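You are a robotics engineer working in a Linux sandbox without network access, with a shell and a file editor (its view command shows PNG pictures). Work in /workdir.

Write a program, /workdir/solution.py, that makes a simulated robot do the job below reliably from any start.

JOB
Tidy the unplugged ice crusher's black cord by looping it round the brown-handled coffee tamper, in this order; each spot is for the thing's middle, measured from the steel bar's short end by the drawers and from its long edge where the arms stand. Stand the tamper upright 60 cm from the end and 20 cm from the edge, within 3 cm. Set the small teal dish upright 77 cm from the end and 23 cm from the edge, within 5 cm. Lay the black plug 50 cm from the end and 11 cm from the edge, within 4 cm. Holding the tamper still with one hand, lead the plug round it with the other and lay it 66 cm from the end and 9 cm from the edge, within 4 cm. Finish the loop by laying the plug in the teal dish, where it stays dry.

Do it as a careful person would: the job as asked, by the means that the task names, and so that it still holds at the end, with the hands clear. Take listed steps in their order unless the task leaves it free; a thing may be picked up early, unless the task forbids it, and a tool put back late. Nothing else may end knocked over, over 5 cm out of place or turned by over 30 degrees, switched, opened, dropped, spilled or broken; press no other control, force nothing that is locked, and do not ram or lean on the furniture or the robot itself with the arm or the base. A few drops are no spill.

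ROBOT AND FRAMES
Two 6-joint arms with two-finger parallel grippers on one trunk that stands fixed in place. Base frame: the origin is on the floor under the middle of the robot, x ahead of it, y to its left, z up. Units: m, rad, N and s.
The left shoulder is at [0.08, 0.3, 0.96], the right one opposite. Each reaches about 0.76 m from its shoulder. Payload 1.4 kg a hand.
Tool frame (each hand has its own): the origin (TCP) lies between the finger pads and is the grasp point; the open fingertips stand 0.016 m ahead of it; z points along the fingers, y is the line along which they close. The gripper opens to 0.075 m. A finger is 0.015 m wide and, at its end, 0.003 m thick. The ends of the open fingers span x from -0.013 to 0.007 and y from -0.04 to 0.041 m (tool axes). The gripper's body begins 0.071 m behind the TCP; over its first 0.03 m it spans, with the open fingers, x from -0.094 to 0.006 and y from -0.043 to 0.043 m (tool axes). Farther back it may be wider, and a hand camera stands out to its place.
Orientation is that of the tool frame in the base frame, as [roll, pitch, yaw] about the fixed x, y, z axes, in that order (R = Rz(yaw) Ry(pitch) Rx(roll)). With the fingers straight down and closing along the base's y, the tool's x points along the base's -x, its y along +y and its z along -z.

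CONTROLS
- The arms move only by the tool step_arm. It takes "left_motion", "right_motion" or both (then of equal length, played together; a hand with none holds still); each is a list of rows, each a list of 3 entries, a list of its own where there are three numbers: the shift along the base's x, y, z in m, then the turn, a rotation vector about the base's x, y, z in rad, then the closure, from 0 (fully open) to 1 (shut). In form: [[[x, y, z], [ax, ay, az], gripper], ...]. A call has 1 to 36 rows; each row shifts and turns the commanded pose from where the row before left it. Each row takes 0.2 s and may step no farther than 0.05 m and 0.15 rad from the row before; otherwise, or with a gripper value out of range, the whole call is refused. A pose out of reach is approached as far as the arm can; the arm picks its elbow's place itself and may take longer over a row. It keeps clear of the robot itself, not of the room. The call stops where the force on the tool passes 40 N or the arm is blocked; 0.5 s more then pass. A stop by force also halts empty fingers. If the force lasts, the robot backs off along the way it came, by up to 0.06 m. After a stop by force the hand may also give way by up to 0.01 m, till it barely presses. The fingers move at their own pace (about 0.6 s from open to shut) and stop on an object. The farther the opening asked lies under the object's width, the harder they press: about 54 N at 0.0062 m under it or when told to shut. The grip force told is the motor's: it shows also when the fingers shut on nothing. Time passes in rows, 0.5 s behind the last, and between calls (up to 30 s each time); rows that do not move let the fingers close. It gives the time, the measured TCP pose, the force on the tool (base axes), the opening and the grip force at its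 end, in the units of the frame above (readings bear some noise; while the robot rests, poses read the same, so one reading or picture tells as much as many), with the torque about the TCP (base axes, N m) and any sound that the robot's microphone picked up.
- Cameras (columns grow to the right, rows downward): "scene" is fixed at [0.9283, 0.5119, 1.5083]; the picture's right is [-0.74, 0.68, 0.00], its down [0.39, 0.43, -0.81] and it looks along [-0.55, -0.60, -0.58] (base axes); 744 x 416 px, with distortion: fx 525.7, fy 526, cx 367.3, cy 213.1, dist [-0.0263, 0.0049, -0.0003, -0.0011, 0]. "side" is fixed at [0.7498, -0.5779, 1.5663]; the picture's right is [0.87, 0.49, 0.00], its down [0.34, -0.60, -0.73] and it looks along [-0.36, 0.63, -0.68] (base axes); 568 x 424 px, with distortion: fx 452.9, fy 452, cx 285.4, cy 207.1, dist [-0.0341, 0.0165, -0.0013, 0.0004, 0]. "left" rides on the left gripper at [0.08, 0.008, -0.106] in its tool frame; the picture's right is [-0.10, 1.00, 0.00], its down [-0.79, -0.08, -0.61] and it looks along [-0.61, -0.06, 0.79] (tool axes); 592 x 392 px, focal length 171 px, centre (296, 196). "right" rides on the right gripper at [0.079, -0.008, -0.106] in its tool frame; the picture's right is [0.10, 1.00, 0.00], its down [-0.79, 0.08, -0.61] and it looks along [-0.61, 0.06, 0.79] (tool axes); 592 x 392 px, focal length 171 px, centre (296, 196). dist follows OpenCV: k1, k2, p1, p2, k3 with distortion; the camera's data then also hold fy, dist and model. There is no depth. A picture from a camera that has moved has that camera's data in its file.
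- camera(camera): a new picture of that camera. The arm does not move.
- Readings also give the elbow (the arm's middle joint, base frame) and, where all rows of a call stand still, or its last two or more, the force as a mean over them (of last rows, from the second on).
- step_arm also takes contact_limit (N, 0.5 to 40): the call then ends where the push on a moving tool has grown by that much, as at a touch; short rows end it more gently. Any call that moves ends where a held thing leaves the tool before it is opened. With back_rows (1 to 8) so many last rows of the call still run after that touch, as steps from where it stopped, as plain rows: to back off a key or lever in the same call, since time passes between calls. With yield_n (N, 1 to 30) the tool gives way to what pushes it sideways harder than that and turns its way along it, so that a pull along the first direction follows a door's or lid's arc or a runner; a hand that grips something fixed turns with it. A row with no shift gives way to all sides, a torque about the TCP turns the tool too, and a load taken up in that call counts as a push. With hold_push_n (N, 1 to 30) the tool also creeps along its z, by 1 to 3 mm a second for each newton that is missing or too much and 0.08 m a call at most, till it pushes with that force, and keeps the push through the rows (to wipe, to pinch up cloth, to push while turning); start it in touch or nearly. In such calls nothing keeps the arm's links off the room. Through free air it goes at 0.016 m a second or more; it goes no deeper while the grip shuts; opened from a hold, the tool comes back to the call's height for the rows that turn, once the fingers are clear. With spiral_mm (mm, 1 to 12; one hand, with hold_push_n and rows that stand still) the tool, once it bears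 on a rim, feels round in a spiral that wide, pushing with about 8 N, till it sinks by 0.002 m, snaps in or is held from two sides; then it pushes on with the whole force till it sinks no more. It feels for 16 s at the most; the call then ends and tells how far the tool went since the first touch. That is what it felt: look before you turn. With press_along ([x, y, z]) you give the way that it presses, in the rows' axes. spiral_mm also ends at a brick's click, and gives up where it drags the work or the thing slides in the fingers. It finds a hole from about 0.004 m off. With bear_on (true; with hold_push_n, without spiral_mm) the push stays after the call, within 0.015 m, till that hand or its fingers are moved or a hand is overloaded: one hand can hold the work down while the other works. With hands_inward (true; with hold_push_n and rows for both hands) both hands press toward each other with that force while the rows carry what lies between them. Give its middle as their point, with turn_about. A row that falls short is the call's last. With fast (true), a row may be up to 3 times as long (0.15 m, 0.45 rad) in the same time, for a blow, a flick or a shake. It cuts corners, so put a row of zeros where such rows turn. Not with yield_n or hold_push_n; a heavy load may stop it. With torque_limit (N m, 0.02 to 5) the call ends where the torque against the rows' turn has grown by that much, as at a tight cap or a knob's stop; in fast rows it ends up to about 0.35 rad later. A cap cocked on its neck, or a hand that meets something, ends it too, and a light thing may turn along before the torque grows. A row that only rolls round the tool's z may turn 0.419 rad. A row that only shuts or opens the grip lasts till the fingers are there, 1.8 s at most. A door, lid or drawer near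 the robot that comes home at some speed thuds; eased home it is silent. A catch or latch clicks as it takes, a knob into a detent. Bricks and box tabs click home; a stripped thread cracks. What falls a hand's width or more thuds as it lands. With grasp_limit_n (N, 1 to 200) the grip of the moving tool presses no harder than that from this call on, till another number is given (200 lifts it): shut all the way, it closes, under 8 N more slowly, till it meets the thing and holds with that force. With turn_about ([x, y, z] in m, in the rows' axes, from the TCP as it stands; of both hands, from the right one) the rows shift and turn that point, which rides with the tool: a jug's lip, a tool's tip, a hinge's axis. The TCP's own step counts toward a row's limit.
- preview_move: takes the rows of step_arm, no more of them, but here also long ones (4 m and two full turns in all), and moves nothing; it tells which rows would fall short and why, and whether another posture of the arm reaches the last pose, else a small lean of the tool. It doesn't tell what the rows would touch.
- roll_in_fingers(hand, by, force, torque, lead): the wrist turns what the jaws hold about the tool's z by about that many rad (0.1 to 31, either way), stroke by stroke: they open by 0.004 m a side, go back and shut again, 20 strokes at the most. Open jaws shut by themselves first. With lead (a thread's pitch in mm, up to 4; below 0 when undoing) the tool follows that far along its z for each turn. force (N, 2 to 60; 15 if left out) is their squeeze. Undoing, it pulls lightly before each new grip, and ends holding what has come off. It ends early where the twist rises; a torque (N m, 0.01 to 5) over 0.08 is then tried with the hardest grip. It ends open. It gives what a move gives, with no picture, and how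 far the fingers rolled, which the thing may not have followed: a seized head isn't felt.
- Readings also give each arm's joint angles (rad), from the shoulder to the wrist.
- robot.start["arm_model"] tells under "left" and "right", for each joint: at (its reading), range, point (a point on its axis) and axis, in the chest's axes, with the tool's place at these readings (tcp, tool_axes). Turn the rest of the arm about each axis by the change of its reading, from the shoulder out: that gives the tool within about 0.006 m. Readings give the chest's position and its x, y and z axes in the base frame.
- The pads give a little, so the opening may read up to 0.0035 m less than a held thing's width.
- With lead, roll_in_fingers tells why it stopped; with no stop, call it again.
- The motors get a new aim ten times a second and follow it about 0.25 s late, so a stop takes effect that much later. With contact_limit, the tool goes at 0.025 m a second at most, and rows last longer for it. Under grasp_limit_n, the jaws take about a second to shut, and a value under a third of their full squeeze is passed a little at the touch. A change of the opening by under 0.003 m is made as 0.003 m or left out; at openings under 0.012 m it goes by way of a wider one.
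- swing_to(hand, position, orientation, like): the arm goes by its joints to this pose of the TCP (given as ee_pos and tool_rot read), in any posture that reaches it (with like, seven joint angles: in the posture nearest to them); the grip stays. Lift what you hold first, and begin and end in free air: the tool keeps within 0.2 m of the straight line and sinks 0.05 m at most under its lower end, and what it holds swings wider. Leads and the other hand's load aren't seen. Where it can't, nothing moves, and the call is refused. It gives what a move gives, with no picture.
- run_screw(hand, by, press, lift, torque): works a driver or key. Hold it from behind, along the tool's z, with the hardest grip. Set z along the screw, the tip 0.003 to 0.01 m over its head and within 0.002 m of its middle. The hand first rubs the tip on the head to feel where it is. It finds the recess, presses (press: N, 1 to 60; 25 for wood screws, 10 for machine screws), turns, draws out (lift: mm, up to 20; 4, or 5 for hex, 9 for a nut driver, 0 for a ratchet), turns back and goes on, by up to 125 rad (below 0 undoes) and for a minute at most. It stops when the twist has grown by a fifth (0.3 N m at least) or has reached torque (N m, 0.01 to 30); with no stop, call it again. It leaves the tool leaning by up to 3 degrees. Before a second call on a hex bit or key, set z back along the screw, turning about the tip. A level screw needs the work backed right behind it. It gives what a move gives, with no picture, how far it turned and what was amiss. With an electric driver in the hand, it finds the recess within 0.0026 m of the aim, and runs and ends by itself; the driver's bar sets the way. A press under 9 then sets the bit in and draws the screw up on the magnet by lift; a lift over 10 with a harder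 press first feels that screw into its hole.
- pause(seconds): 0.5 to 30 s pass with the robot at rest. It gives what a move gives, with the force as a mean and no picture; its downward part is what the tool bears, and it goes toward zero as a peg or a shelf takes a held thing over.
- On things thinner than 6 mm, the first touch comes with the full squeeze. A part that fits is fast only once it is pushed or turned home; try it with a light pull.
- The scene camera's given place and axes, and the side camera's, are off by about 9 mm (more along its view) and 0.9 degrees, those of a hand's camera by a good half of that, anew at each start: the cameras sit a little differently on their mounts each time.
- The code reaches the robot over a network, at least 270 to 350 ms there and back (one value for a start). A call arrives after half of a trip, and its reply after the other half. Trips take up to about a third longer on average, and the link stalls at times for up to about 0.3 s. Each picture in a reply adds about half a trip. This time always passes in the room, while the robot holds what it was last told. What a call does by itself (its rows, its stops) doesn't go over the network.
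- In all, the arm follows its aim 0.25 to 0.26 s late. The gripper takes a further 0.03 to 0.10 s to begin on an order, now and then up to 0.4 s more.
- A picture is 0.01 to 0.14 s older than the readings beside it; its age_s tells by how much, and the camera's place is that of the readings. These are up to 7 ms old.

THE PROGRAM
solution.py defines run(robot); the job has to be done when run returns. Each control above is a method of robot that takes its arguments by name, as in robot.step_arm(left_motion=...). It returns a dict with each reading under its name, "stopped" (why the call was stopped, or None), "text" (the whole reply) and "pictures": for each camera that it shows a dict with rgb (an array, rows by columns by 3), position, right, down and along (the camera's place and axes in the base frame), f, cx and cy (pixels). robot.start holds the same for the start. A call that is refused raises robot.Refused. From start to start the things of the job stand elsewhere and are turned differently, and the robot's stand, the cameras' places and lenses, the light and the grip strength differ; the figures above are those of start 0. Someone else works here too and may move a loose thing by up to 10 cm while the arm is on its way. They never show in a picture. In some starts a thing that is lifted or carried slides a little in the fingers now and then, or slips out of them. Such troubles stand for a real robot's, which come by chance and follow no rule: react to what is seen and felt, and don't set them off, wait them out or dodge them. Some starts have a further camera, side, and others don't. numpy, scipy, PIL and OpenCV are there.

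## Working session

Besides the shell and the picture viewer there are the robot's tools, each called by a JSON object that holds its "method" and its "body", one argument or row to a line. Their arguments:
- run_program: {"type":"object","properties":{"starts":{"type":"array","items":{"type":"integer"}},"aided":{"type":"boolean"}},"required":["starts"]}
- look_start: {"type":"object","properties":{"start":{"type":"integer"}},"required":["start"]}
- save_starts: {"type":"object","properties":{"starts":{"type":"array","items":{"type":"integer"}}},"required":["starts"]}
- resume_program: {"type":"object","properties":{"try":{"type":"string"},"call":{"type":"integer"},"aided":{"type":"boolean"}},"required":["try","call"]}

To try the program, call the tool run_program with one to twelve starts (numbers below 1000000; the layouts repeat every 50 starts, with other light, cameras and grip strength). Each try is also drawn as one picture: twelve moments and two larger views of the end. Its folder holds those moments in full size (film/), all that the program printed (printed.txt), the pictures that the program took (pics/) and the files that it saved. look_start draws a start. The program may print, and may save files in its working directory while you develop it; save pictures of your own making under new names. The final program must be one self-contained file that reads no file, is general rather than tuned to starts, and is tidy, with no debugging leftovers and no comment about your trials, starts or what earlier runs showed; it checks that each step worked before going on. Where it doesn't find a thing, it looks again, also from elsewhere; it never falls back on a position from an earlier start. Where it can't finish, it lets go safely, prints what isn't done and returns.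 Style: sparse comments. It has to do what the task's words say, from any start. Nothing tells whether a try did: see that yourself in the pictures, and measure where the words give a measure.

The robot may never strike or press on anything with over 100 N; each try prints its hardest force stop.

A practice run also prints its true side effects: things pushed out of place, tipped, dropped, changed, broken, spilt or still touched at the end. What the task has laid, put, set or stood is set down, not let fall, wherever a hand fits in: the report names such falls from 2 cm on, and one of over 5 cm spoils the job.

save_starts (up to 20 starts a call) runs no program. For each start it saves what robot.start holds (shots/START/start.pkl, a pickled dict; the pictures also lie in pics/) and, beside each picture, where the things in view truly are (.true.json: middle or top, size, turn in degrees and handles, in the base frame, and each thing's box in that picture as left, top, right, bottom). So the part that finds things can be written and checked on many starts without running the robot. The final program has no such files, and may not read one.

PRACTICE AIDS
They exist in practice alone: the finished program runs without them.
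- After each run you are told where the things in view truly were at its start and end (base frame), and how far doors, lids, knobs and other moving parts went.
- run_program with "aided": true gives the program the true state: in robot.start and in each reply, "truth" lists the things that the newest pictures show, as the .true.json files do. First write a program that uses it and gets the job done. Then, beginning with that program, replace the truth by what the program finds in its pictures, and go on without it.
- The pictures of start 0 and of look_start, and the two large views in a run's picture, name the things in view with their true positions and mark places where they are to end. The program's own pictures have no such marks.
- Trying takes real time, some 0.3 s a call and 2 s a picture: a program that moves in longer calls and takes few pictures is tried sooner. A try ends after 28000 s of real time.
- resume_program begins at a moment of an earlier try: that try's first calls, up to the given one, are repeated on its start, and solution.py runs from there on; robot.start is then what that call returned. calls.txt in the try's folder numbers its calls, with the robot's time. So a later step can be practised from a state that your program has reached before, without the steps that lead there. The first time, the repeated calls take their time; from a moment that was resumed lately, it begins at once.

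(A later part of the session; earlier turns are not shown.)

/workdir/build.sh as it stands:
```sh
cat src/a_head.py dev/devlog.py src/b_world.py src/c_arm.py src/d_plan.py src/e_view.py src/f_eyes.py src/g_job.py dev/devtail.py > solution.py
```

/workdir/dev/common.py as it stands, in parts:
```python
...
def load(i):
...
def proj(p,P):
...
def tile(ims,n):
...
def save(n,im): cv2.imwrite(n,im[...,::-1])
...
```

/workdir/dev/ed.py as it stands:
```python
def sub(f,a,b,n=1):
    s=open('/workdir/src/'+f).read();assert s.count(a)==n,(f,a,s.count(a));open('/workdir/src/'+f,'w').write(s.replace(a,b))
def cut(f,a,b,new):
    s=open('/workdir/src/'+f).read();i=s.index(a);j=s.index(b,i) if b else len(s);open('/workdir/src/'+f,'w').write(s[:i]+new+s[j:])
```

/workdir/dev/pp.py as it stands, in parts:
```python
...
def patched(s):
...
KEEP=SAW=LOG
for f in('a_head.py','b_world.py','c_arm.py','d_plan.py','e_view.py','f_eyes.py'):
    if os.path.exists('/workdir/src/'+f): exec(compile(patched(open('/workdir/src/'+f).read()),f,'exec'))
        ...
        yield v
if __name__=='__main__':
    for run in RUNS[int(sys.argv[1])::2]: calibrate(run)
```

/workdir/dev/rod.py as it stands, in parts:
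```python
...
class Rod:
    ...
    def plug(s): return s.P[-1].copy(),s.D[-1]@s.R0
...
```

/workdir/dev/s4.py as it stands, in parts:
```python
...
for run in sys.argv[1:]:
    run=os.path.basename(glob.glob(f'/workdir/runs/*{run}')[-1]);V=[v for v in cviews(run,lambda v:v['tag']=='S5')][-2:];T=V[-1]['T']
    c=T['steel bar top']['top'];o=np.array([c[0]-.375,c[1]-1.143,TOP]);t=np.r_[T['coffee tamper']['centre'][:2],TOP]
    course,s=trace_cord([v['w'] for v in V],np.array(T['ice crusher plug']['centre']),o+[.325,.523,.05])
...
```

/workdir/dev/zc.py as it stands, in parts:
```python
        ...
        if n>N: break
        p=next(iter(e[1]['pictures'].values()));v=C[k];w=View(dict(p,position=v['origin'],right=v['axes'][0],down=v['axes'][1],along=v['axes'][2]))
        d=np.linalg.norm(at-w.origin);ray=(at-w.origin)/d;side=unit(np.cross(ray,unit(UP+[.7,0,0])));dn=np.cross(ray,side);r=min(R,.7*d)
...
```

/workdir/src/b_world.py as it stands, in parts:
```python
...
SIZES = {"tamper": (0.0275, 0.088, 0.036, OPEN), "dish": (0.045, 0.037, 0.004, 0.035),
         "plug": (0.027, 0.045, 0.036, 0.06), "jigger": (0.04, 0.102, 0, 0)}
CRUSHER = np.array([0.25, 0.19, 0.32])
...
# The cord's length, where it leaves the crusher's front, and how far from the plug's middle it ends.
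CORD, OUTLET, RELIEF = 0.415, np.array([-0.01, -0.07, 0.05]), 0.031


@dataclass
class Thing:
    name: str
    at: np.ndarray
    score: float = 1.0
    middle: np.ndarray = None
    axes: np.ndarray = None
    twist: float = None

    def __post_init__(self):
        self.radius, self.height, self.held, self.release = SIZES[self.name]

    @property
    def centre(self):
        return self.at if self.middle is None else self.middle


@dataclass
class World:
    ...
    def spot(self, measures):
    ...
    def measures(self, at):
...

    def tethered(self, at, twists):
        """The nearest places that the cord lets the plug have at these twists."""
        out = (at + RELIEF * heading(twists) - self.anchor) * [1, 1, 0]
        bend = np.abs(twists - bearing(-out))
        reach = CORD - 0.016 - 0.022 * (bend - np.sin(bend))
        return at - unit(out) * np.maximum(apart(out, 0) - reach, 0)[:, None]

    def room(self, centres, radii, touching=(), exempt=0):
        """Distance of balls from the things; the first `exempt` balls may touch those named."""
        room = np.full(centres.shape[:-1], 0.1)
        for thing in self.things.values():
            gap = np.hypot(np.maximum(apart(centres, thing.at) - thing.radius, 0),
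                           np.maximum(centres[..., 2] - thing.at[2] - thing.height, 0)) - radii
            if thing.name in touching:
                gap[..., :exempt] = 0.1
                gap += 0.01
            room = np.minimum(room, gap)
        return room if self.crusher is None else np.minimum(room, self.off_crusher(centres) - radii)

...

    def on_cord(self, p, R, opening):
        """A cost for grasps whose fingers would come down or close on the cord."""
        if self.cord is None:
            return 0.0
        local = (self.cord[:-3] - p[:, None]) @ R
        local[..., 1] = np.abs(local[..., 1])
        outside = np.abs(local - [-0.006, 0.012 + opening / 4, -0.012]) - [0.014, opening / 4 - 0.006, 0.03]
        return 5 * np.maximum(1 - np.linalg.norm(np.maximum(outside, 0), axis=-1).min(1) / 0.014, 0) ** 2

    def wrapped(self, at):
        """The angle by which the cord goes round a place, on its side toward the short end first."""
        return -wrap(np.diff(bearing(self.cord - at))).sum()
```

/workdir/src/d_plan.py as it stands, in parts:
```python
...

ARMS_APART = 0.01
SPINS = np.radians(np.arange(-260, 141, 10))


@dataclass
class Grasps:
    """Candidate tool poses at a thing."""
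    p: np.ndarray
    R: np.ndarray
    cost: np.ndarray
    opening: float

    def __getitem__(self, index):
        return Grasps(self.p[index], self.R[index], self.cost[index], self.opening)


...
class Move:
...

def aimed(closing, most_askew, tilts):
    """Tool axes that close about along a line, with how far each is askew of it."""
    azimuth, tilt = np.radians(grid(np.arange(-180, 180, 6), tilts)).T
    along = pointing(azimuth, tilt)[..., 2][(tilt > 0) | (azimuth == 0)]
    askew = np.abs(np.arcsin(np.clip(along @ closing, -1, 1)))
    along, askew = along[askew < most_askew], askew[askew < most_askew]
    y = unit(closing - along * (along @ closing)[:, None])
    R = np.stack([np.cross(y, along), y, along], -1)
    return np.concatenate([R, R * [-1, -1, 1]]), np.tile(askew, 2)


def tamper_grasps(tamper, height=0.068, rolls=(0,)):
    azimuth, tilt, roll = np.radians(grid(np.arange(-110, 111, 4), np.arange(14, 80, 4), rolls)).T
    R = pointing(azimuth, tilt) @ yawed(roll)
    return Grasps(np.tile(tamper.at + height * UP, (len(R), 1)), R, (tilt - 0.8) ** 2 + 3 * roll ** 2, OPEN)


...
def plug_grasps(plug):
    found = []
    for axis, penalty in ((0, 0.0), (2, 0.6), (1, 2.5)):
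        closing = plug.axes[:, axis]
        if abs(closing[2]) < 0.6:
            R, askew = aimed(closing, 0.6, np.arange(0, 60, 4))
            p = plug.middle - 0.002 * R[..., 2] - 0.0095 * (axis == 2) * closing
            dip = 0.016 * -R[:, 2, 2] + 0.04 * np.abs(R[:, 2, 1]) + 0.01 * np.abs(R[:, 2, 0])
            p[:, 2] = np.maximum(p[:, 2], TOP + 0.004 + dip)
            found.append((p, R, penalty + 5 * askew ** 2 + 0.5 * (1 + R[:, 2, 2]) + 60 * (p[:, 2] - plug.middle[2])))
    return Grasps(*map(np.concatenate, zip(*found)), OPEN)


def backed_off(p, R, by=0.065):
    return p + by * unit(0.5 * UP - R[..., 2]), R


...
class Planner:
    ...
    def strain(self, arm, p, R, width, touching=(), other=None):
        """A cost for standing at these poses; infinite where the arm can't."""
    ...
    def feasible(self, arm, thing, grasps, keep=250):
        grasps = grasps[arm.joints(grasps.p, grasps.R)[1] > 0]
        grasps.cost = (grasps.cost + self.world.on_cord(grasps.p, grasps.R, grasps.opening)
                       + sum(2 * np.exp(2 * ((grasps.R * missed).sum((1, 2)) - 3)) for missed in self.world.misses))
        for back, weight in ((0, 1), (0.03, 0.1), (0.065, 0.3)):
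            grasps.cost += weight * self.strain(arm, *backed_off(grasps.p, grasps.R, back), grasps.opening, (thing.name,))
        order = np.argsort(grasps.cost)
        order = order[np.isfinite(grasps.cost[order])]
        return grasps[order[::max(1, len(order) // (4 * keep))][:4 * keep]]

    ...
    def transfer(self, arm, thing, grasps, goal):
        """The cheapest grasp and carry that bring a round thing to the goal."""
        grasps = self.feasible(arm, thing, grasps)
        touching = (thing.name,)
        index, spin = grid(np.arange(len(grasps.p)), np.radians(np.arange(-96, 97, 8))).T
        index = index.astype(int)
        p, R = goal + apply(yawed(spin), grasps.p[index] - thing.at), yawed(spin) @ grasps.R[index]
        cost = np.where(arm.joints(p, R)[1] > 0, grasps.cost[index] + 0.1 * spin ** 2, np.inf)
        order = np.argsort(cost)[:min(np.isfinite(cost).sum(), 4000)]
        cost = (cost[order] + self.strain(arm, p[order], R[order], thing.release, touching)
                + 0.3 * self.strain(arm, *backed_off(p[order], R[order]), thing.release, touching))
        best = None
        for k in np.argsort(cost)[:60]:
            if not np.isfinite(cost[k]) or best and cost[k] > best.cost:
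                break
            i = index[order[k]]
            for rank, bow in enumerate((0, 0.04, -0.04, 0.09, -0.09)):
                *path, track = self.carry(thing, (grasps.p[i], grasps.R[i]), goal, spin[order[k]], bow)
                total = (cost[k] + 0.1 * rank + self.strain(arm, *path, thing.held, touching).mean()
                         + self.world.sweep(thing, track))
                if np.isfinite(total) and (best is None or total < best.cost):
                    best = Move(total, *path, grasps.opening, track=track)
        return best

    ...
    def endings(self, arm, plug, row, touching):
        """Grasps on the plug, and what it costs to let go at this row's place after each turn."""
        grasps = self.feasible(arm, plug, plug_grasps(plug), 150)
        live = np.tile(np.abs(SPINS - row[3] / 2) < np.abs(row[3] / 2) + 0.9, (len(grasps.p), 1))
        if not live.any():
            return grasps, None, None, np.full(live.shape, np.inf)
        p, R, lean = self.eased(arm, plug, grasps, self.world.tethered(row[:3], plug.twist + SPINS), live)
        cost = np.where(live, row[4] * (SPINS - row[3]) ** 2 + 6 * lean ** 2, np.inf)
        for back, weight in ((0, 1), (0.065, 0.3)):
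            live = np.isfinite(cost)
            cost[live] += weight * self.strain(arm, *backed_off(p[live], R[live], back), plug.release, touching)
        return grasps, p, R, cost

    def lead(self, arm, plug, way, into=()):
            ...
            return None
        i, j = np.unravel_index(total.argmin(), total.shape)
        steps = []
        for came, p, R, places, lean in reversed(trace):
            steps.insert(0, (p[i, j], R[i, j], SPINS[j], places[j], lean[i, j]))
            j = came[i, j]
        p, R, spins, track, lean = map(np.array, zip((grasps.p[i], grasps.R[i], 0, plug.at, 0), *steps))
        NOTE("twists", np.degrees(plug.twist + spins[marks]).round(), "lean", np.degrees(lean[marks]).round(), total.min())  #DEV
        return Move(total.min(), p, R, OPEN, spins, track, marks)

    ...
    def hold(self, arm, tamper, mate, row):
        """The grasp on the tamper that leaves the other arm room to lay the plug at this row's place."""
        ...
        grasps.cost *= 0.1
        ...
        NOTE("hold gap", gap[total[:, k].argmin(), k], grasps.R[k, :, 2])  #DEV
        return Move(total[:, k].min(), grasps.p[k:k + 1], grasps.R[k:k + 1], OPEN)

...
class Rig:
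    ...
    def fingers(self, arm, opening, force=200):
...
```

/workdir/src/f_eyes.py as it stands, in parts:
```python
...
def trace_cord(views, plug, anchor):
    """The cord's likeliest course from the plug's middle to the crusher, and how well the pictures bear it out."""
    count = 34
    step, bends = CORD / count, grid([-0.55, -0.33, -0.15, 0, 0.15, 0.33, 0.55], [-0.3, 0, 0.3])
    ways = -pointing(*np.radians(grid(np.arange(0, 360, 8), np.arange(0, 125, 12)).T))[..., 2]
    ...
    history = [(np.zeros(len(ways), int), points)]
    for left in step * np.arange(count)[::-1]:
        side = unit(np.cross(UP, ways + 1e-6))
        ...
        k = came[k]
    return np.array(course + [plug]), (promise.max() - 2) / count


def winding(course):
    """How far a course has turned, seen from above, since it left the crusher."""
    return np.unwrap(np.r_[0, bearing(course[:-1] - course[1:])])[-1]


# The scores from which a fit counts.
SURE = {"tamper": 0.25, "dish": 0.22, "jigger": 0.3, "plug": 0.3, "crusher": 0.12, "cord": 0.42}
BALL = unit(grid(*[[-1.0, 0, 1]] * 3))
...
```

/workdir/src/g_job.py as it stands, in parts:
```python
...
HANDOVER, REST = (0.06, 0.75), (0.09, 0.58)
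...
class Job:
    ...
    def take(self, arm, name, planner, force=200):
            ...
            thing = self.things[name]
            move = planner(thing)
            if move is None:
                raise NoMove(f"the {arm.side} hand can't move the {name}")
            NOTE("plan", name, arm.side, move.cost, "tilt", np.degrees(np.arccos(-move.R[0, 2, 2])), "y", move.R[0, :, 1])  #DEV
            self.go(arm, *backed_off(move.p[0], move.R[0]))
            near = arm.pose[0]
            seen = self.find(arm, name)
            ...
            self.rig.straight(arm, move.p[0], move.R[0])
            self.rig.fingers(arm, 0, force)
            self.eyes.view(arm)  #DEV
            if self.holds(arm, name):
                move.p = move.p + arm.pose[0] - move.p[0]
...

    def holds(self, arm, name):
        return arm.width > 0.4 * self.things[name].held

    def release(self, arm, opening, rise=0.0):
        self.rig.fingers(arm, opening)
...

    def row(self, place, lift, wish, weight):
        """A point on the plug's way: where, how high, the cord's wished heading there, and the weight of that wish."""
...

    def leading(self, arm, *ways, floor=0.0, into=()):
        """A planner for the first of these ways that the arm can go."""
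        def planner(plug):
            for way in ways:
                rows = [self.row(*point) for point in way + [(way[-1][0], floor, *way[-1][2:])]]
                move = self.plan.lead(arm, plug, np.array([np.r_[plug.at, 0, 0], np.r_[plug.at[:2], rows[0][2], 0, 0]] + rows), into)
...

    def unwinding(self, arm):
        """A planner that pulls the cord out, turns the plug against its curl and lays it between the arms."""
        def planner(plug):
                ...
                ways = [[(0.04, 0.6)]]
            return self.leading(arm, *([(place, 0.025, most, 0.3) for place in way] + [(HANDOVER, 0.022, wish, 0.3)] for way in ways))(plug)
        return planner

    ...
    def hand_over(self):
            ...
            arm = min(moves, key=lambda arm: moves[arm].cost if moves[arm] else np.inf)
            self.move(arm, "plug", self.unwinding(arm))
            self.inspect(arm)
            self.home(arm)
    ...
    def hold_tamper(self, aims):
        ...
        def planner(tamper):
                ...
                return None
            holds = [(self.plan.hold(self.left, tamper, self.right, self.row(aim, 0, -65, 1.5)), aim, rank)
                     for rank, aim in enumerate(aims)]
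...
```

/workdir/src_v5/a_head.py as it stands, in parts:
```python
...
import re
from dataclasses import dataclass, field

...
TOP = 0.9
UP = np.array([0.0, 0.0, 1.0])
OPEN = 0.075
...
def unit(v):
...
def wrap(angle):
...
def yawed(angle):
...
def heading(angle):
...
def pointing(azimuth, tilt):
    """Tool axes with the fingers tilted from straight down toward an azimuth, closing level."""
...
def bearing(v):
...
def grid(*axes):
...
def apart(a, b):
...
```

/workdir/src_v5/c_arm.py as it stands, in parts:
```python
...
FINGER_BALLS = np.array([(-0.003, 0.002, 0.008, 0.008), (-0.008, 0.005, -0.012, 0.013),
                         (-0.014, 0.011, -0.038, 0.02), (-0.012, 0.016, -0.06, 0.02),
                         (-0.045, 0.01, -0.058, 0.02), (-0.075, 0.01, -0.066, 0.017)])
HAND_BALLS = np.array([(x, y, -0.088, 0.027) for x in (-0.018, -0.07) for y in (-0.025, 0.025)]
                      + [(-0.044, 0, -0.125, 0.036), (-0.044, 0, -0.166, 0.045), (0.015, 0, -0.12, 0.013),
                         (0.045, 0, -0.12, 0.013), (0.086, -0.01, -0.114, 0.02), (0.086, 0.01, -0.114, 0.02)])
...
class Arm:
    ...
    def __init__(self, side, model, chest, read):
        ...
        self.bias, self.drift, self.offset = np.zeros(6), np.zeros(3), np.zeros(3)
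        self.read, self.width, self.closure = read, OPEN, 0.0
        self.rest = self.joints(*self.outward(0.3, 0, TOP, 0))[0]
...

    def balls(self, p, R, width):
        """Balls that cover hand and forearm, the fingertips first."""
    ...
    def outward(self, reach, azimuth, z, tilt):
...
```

View /workdir/view/m.png

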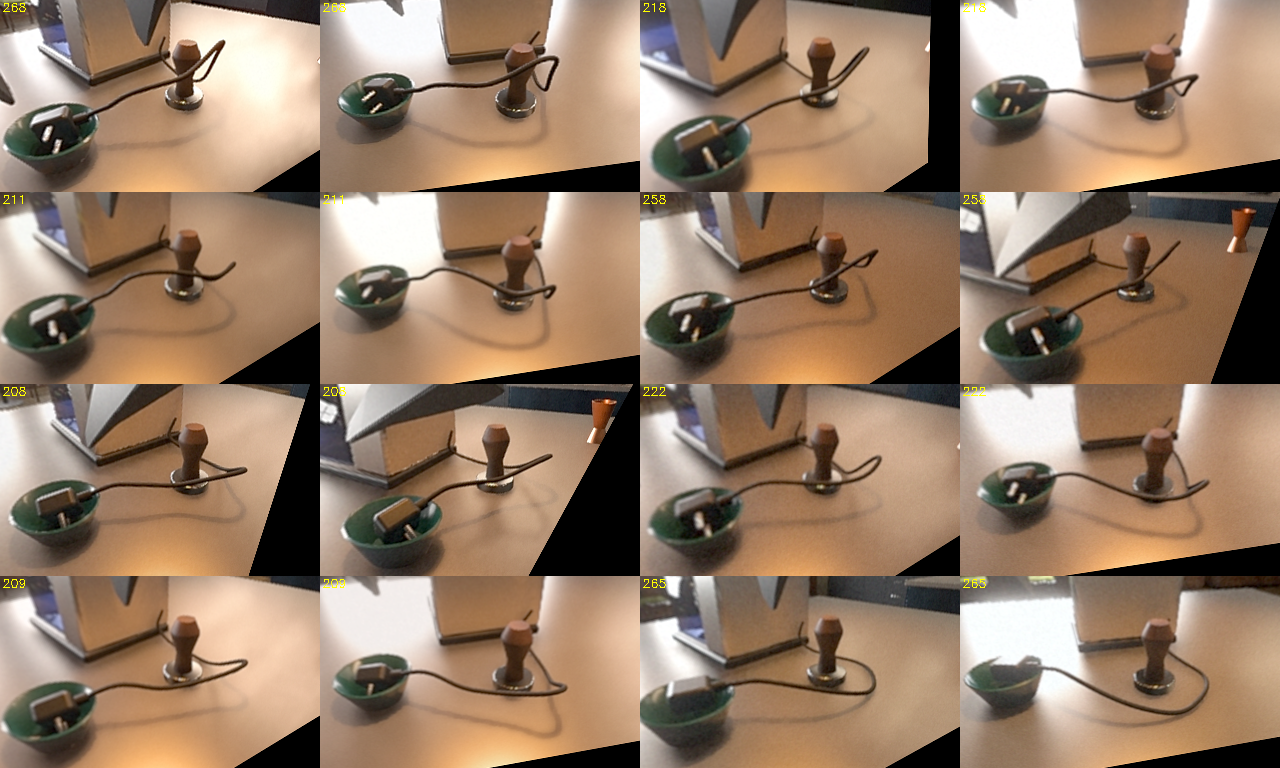

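```bash
cd /workdir/dev; S=320 R=.17 BARE=1 N=4 python3 zc.py 154:start 196:start 177:start 155:start; cp ../view/m.png ../view/m1.png; python3 - <<'E'
from pp import *
ims=[]
for i in (3,4,46,45,12,16,29,44):
    st,T=load(i);c=T['steel bar top']['top'];c=np.array([c[0]-.375,c[1]-1.143,TOP]);S=320
    p=st['pictures'].get('side') or st['pictures']['scene'];at=c+[.27,.44,.03]
    q=proj(p,at)[0];r=.2*p['f']/np.linalg.norm(at-p['position'])
    im=cv2.warpAffine(p['rgb'],np.array([[S/r/2,0,S/2-q[0]*S/r/2],[0,S/r/2,S*.36-q[1]*S/r/2]]),(S,int(S*.75)),flags=cv2.INTER_CUBIC);cv2.putText(im,str(i),(2,11),0,.4,(255,255,0),1);ims.append(im)
save('/workdir/view/m.png',np.vstack([cv2.imread('/workdir/view/m1.png')[...,::-1],tile(ims,4)]))
E
```

```text
(no output)
```

View /workdir/view/m.png

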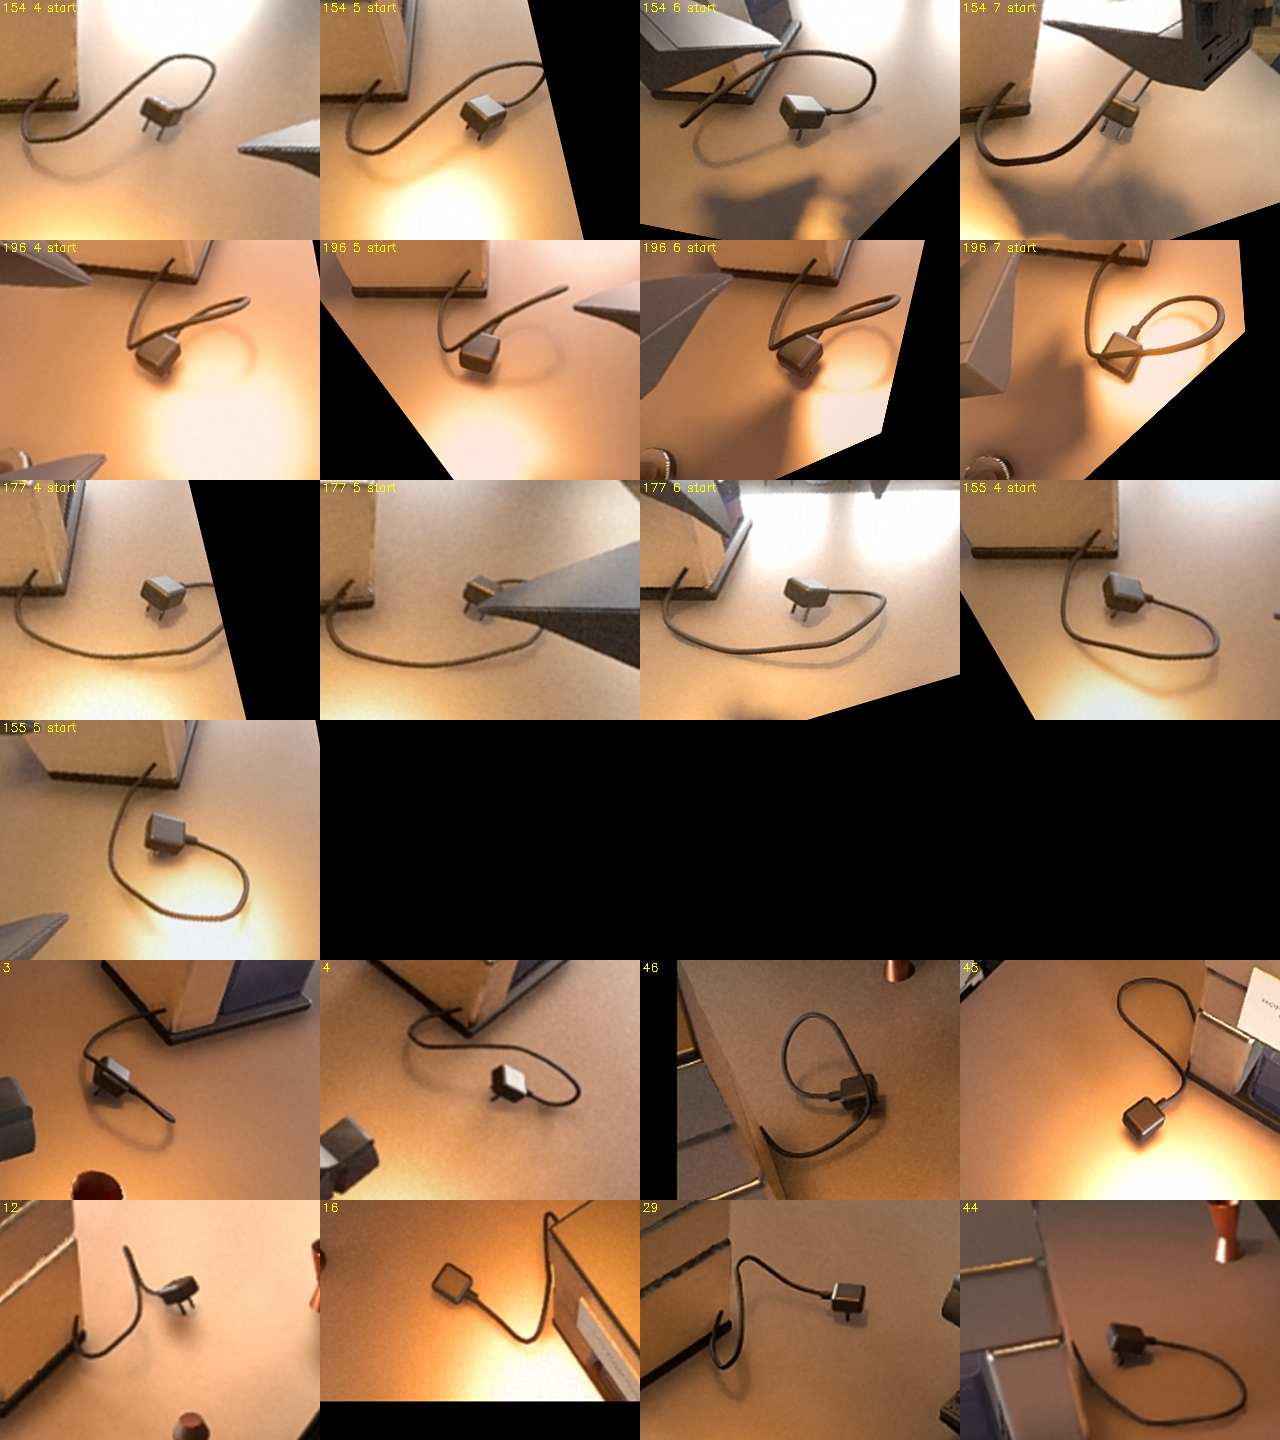

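```bash
cd /workdir/dev; cat > e3.py <<'E'
from ed import *
cut('b_world.py','    def on_cord(','    def wrapped(','')
sub('d_plan.py','''def backed_off(''','''def off_cord(grasps, cord):
    """The room between these points of the cord and a hand that comes down and closes."""
    balls = np.vstack([FINGER_BALLS + [0, grasps.opening / 2, 0, 0], HAND_BALLS])
    closing = np.array([[-0.006, 0.012 + grasps.opening / 4, -0.012], [0.014, grasps.opening / 4 - 0.006, 0.03]])
    room = np.full(len(grasps.p), 0.1)
    for back in (0.03, 0):
        local = (cord - backed_off(grasps.p, grasps.R, back)[0][:, None]) @ grasps.R
        local[..., 1] = np.abs(local[..., 1])
        gaps = distance.cdist(local.reshape(-1, 3), balls[:, :3]) - balls[:, 3]
        room = np.minimum(room, gaps.min(1).reshape(local.shape[:2]).min(1))
    return np.minimum(room, np.linalg.norm(np.maximum(np.abs(local - closing[0]) - closing[1], 0), axis=-1).min(1))


def backed_off(''')
E
python3 e3.py; cat > s5.py <<'E'
from pp import *
for run in sorted(glob.glob('/workdir/runs/02[6-9]*')):
    L=pickle.load(open(f'{run}/log.pkl','rb'));C=pickle.load(open(f'{run}/cal.pkl','rb'));cord=None;out=[]
    for k in sorted(C):
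        cam=next(iter(L[k][1]['pictures']));w=L[k][2][cam+'_gripper_width'];tag=L[k][0]
        if w<.07 and cord is not None and tag not in('park','tamper','dish'):
            p,R=C[k]['pose']
            if apart(p,cord[-1])<.03:
                out.append(f"{tag}:{1000*off_cord(Grasps(p[None],R[None],0,OPEN),cord[:-3])[0]:.0f}/{1000*w:.0f}");cord=None
        for s in C[k]['saw']:
            if s['course'] is not None: cord=s['course']
    print(run[-3:],*out)
E
python3 s5.py
```

```text
151 hand0:7/44 bend:37/43 S3:42/43 S4:34/42 S5:31/42
152 hand0:0/36 hand1:28/36 bend:27/43 S3:14/57 S4:10/53 S5:11/56
157 hand0:32/36 bend:33/36 S3:31/41 S4:8/40 S5:31/42
170 hand0:52/39 hand1:34/37 bend:8/47 S3:8/55 S4:14/39 S5:4/58 S5:7/55
153 hand0:-2/61 hand1:10/60 hand2:0/58 hand3:-4/44 hand4:-8/43 hand5:13/51
154 hand0:-10/4
155 hand0:3/44 hand1:-3/55 bend:34/39 S3:20/38 S4:14/40 S5:35/35 S5:35/36 S5:31/35
162 hand0:26/36 bend:10/52 S3:32/36
177 hand0:9/56 hand1:10/59 hand2:-2/35 bend:30/36 S3:34/36 S4:22/35 S5:38/36
196 hand0:-19/0 hand1:10/45 hand2:8/56 hand3:38/35 bend:15/52 S3:15/42 S4:11/41 S5:23/42
206 hand0:2/47 bend:35/36 S3:45/42 S4:41/43 S5:27/43
208 hand0:15/45 bend:29/36 S3:54/42 S4:43/42 S5:30/42
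209 hand0:37/36 bend:36/35 S3:39/42 S4:26/23 S5:31/42
211 hand0:34/36 bend:32/35 S3:36/42 S4:33/42 S5:30/40
214 hand0:-2/54 bend:29/35 S3:31/36 S4:27/36 S5:37/36
215 hand0:32/36 bend:16/55 S3:40/36 S4:38/37 S5:24/35
218 hand0:3/58 bend:30/35 S3:37/42 S4:40/42 S5:28/42
219 hand0:1/56 bend:34/36 S3:50/36 S4:45/42 S5:25/43
221 hand0:41/36 bend:43/36 S3:39/36 S4:36/40 S5:38/36
222 hand0:28/38 bend:34/36 S3:4/55 S4:7/40 S5:29/42
258 hand0:19/55 bend:29/36 S3:52/43 S4:43/43 S5:43/42
265 hand0:31/36 bend:6/54 S3:37/37 S4:26/42 S5:21/41
268 hand0:5/56 bend:28/36 S3:39/42 S4:41/42 S5:35/42
```

```bash
cd /workdir/dev; cat > e3.py <<'E'
from ed import *
sub('a_head.py','from dataclasses import dataclass, field','from dataclasses import dataclass, field, replace')
sub('b_world.py','''"plug": (0.027, 0.045, 0.036, 0.06), "jigger"''','''"plug": (0.027, 0.045, 0.036, 0.06), "cord": (0.027, 0.045, 0.005, 0.04), "jigger"''')
sub('b_world.py','''    twist: float = None

''','''    twist: float = None
    bite: int = None

''')
cut('b_world.py','    def tethered(','    def room(','''    def tethered(self, plug, at, spins):
        """The nearest places that the cord lets the plug have after these turns, held by itself or at a bite of the cord."""
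        end, length = RELIEF * heading(plug.twist), CORD
        if plug.bite:
            end, length = self.cord[plug.bite] - plug.at, CORD * plug.bite / LINKS
        out = (at + yawed(spins) @ end - self.anchor) * [1, 1, 0]
        bend = np.abs(plug.twist + spins - bearing(-out))
        reach = length - 0.016 - 0.022 * (bend - np.sin(bend)) - 0.02 * np.maximum(bend - 2.6, 0)
        return at - unit(out) * np.maximum(apart(out, 0) - reach, 0)[:, None]

''')
sub('b_world.py','''np.array([-0.01, -0.07, 0.05]), 0.031
''','''np.array([-0.01, -0.07, 0.05]), 0.031
LINKS = 34
''')
sub('f_eyes.py','''    count = 34
    step, bends = CORD / count,''','''    step, bends = CORD / LINKS,''')
sub('f_eyes.py','np.arange(count)[::-1]','np.arange(LINKS)[::-1]')
sub('f_eyes.py','(promise.max() - 2) / count','(promise.max() - 2) / LINKS')
cut('f_eyes.py','def winding(','# The scores from','')
sub('b_world.py','''@dataclass
class Thing:''','''def winding(course):
    """How far a course has turned, seen from above, since it left the crusher."""
    return np.unwrap(np.r_[0, bearing(course[:-1] - course[1:])])[-1]


@dataclass
class Thing:''')
sub('d_plan.py','''def off_cord(''','''def cord_grasps(cord, bite):
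    along = unit(cord[bite + 1] - cord[bite - 1])
    z = pointing(*np.radians(grid(np.arange(-180, 180, 8), np.arange(4, 64, 4)).T))[..., 2]
    z = z[np.abs(z @ along) < 0.65]
    y = unit(np.cross(z, along))
    R = np.stack([np.cross(y, z), y, z], -1)
    R = np.concatenate([R, R * [-1, -1, 1]])
    p = cord[bite] + 0.003 * R[..., 2]
    raised = np.maximum(TOP + 0.001 + dip(R, PINCH) - p[:, 2], 0)
    return Grasps(p + np.outer(raised, UP), R, 3 * (R[..., 2] @ along) ** 2 + 250 * raised, PINCH)[raised < 0.016]


def off_cord(''')
sub('d_plan.py','''            dip = 0.016 * -R[:, 2, 2] + 0.04 * np.abs(R[:, 2, 1]) + 0.01 * np.abs(R[:, 2, 0])
            p[:, 2] = np.maximum(p[:, 2], TOP + 0.004 + dip)
''','''            p[:, 2] = np.maximum(p[:, 2], TOP + 0.004 + dip(R, OPEN))
''')
sub('d_plan.py','''def tamper_grasps(''','''def dip(R, opening):
    """How far the fingertips reach below the grasp point."""
    return 0.016 * -R[:, 2, 2] + (opening / 2 + 0.0025) * np.abs(R[:, 2, 1]) + 0.01 * np.abs(R[:, 2, 0])


def tamper_grasps(''')
sub('d_plan.py','ARMS_APART = 0.01\n','ARMS_APART, PINCH = 0.01, 0.04\n')
sub('d_plan.py','''        grasps.cost = (grasps.cost + self.world.on_cord(grasps.p, grasps.R, grasps.opening)
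                       + sum(2 * np.exp(2 * ((grasps.R * missed).sum((1, 2)) - 3)) for missed in self.world.misses))
        for back, weight in ((0, 1), (0.03, 0.1), (0.065, 0.3)):
            grasps.cost += weight * self.strain(arm, *backed_off(grasps.p, grasps.R, back), grasps.opening, (thing.name,))
''','''        grasps.cost = grasps.cost + sum(2 * np.exp(2 * ((grasps.R * missed).sum((1, 2)) - 3)) for missed in self.world.misses)
        if self.world.cord is not None and len(grasps.p):
            room = off_cord(grasps, self.world.cord[np.abs(np.arange(LINKS + 2) - (thing.bite or LINKS + 1)) > 2])
            grasps.cost += np.where(room > 0.003, 5 * np.maximum(1 - room / 0.02, 0) ** 2, np.inf)
        for back, weight in ((0, 1), (0.03, 0.1), (0.065, 0.3)):
            grasps.cost += weight * self.strain(arm, *backed_off(grasps.p, grasps.R, back), grasps.opening, (thing.name,))
''')
sub('d_plan.py','self.feasible(arm, plug, plug_grasps(plug), 150)','self.feasible(arm, plug, cord_grasps(self.world.cord, plug.bite) if plug.bite else plug_grasps(plug), 150)')
sub('d_plan.py','self.world.tethered(row[:3], plug.twist + SPINS)','self.world.tethered(plug, row[:3], SPINS)',2)
sub('d_plan.py','return Move(total.min(), p, R, OPEN, spins, track, marks)','return Move(total.min(), p, R, grasps.opening, plug.held, spins, track, marks)')
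sub('d_plan.py','''    opening: float
    spins:''','''    opening: float
    held: float
    spins:''')
sub('d_plan.py','Move(total, *path, grasps.opening, track=track)','Move(total, *path, grasps.opening, thing.held, track=track)')
sub('d_plan.py','grasps.R[k:k + 1], OPEN)','grasps.R[k:k + 1], OPEN, tamper.held)')
sub('c_arm.py','self.read, self.width, self.closure = read, OPEN, 0.0','self.read, self.width, self.closure, self.held = read, OPEN, 0.0, 0.0')
sub('c_arm.py','''    def balls(self''','''    @property
    def holds(self):
        return self.width > 0.4 * self.held

    def balls(self''')
cut('g_job.py','    def holds(','    def release(','')
sub('g_job.py','self.holds(arm, name)','arm.holds',4)
sub('g_job.py','''            self.rig.fingers(arm, 0, force)
''','''            self.rig.fingers(arm, 0, force)
            arm.held = move.held
''')
sub('g_job.py','''            move = planner(thing)
            if move is None:
''','''            move = planner(thing)
            if move is None and self.world.cord is not None:
                self.world.cord = None
                move = planner(thing)
            if move is None:
''')
cut('g_job.py','    def row(','    def leading(','''    def row(self, plug, place, lift, wish, weight):
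        """A point on the plug's way: where, how high, the turn to the cord's wished heading, and the weight of that wish."""
        return np.r_[self.world.spot(place) + lift * UP, np.radians(wish) - plug.twist, weight]

''')
sub('g_job.py','self.row(*point)','self.row(plug, *point)')
sub('g_job.py','self.row(aim, 0, -65, 1.5)','self.row(self.things["plug"], aim, 0, -65, 1.5)')
sub('g_job.py','''    def unwinding(self, arm):''','''    def drawing(self, arm, plug):
        """Plans how to pinch the cord short of the plug and draw the plug out by it."""
        cord, moves = self.world.cord, []
        for bite in range(LINKS - 4, 10, -3) if cord is not None else ():
            tail = replace(plug, name="cord", twist=winding(cord[:bite + 1]), bite=bite)
            wish = np.clip(0, *np.degrees(tail.twist) + [-150, 60])
            move = self.leading(arm, [((0.07, 0.52), 0.02, wish, 0.3)], [((0.12, 0.48), 0.02, wish, 0.3)])(tail)
            if move:
                move.cost += 100 + 0.6 * (LINKS - bite)
                NOTE("bite", bite, move.cost)  #DEV
                moves.append(move)
        return min(moves, key=lambda move: move.cost, default=None)

    def unwinding(self, arm):''')
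sub('g_job.py','''            return self.leading(arm, *([(place, 0.025, most, 0.3) for place in way] + [(HANDOVER, 0.022, wish, 0.3)] for way in ways))(plug)
''','''            ways = [[(place, 0.025, most, 0.3) for place in way] + [(HANDOVER, 0.022, wish, 0.3)] for way in ways]
            return self.leading(arm, *ways)(plug) or self.drawing(arm, plug)
''')
sub('g_job.py','''            self.move(arm, "plug", self.unwinding(arm))
''','''            with suppress(NoMove):
                self.move(arm, "plug", self.unwinding(arm))
''')
sub('a_head.py','from dataclasses','from contextlib import suppress\nfrom dataclasses')
E
python3 e3.py; cd ..; sh build.sh; cat > dev/s6.py <<'E'
# offline first plan from logged traces
from pp import *
def TAG(*a): pass
SEE=TAG;_J=[0]
exec(compile(patched(open('/workdir/src/g_job.py').read()),'g','exec'))
def job_at(run,tag='start',n=-1):
    run=glob.glob(f'/workdir/runs/*{run}')[-1];L=pickle.load(open(f'{run}/log.pkl','rb'));C=pickle.load(open(f'{run}/cal.pkl','rb'))
    j=Job(types.SimpleNamespace(start=L[0][1]));T={t['name']:t for e in L[::-1] for t in e[1].get('truth') or []};c=T['steel bar top']['top'];w=j.world
    w.lip,w.end=c[0]-.36,c[1]-1.143;w.crusher=w.spot((.335,.593))
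    for n_,at in(('tamper',(.1,.95)),('dish',(.24,.95)),('jigger',(.095,.293))): w.things[n_]=Thing(n_,w.spot(at))
    s=[s for k in sorted(C) if L[k][0]==tag for s in C[k]['saw'] if s['course'] is not None][n]
    w.cord=s['course'];tw=winding(w.cord);w.things['plug']=Thing('plug',s['at'],1,s['middle'],s['axes'],tw+wrap(s['twist']-tw))
    for a in j.arms: a.read=a.outward(.27,10 if a.side=='left' else -10,1.1,28)
    return j
if __name__=='__main__':
  for r in sys.argv[1:]:
    j=job_at(r);t=time.time();pl=j.things['plug'];log=[]
    def NOTE(*a): log.append(a)
    m=j.unwinding(j.right)(pl);print(r,round(np.degrees(pl.twist)),m and (round(m.cost,1),m.held,np.degrees(m.spins[-1]).round(),j.world.measures(m.track[-1]).round(2)),f'{time.time()-t:.0f}s',[(a[1],round(a[2]-100)) for a in log if a[0]=='bite'])
E
cd dev; OMP_NUM_THREADS=1 python3 s6.py 153 154 196 155 177 162 151 152 157 170 206 208 209 211 214 215 218 219 221 222
```

```text
153 327 (np.float64(67.3), 0.036, np.float64(-40.0), array([0.16, 0.68])) 0s []
154 -50 (np.float64(5.1), 0.036, np.float64(20.0), array([0.06, 0.75])) 0s []
196 343 (np.float64(108.5), 0.005, np.float64(-80.0), array([0.15, 0.53])) 1s [(27, 13), (24, 10), (21, 9), (18, 11), (15, 16)]
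155 278 (np.float64(23.4), 0.036, np.float64(-70.0), array([0.15, 0.69])) 0s []
177 309 (np.float64(40.6), 0.036, np.float64(-80.0), array([0.15, 0.68])) 0s []
162 -8 (np.float64(0.4), 0.036, np.float64(-20.0), array([0.06, 0.75])) 0s []
151 219 (np.float64(8.0), 0.036, np.float64(-180.0), array([0.06, 0.75])) 1s []
152 -302 (np.float64(26.7), 0.036, np.float64(140.0), array([0.06, 0.75])) 0s []
157 34 (np.float64(0.4), 0.036, np.float64(-60.0), array([0.06, 0.75])) 1s []
170 222 (np.float64(38.4), 0.036, np.float64(-110.0), array([0.08, 0.73])) 0s []
206 207 (np.float64(9.1), 0.036, np.float64(-180.0), array([0.06, 0.75])) 1s []
208 135 (np.float64(7.0), 0.036, np.float64(-190.0), array([0.06, 0.75])) 1s []
209 86 (np.float64(2.3), 0.036, np.float64(-140.0), array([0.06, 0.75])) 1s []
211 13 (np.float64(0.4), 0.036, np.float64(-30.0), array([0.06, 0.75])) 1s []
214 154 (np.float64(51.8), 0.036, np.float64(-40.0), array([0.08, 0.73])) 0s []
215 -57 (np.float64(0.2), 0.036, np.float64(30.0), array([0.06, 0.75])) 1s []
218 128 (np.float64(18.8), 0.036, np.float64(-70.0), array([0.06, 0.75])) 0s []
219 161 (np.float64(18.3), 0.036, np.float64(-130.0), array([0.06, 0.75])) 1s []
221 -69 (np.float64(1.0), 0.036, np.float64(50.0), array([0.06, 0.75])) 0s []
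222 103 (np.float64(5.5), 0.036, np.float64(-80.0), array([0.06, 0.75])) 1s []
```

```bash
cd /workdir/dev; cat > e3.py <<'E'
from ed import *
sub('d_plan.py','balls[:, :3]) - balls[:, 3]\n','balls[:, :3]) - balls[:, 3] + 0.008\n')
sub('g_job.py','move.cost += 100 + 0.6','move.cost += 30 + 0.6')
sub('g_job.py','''            return self.leading(arm, *ways)(plug) or self.drawing(arm, plug)
''','''            return cheapest([self.leading(arm, *ways)(plug), self.drawing(arm, plug)])
''')
sub('g_job.py','''                moves.append(move)
        return min(moves, key=lambda move: move.cost, default=None)
''','''                moves.append(move)
        return cheapest(moves)
''')
sub('d_plan.py','''def aimed(''','''def cheapest(moves):
    return min(filter(None, moves), key=lambda move: move.cost, default=None)


def aimed(''')
E
python3 e3.py; sed -i 's/a\[2\]-100/a[2]/' s6.py; OMP_NUM_THREADS=1 python3 s6.py 153 154 196 155 177 170 214 218 219; cd ..; sh build.sh
```

```text
153 327 (np.float64(38.7), 0.005, np.float64(-70.0), array([0.13, 0.53])) 1s [(27, 52), (24, 39), (21, 39), (18, 43), (12, 48)]
154 -50 (np.float64(2.4), 0.036, np.float64(20.0), array([0.06, 0.75])) 1s [(21, 41), (18, 43), (15, 45), (12, 45)]
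196 343 (np.float64(31.3), 0.036, np.float64(-70.0), array([0.16, 0.68])) 1s [(30, 40), (27, 41), (24, 40), (21, 39), (18, 41), (15, 46)]
155 278 (np.float64(21.1), 0.036, np.float64(-70.0), array([0.15, 0.69])) 1s [(24, 42), (21, 39), (18, 40), (15, 45)]
177 309 (np.float64(40.6), 0.036, np.float64(-80.0), array([0.15, 0.68])) 1s [(24, 44), (21, 47), (18, 46)]
170 222 (np.float64(38.4), 0.036, np.float64(-110.0), array([0.08, 0.73])) 1s [(30, 40)]
214 154 (np.float64(21.0), 0.036, np.float64(-120.0), array([0.06, 0.75])) 1s [(30, 39), (27, 40), (24, 42), (18, 43), (15, 45), (12, 47)]
218 128 (np.float64(18.5), 0.036, np.float64(-70.0), array([0.06, 0.75])) 1s [(30, 40), (27, 43), (18, 44), (15, 45), (12, 47)]
219 161 (np.float64(17.2), 0.036, np.float64(-130.0), array([0.06, 0.75])) 1s [(30, 35), (27, 37), (24, 42)]
```

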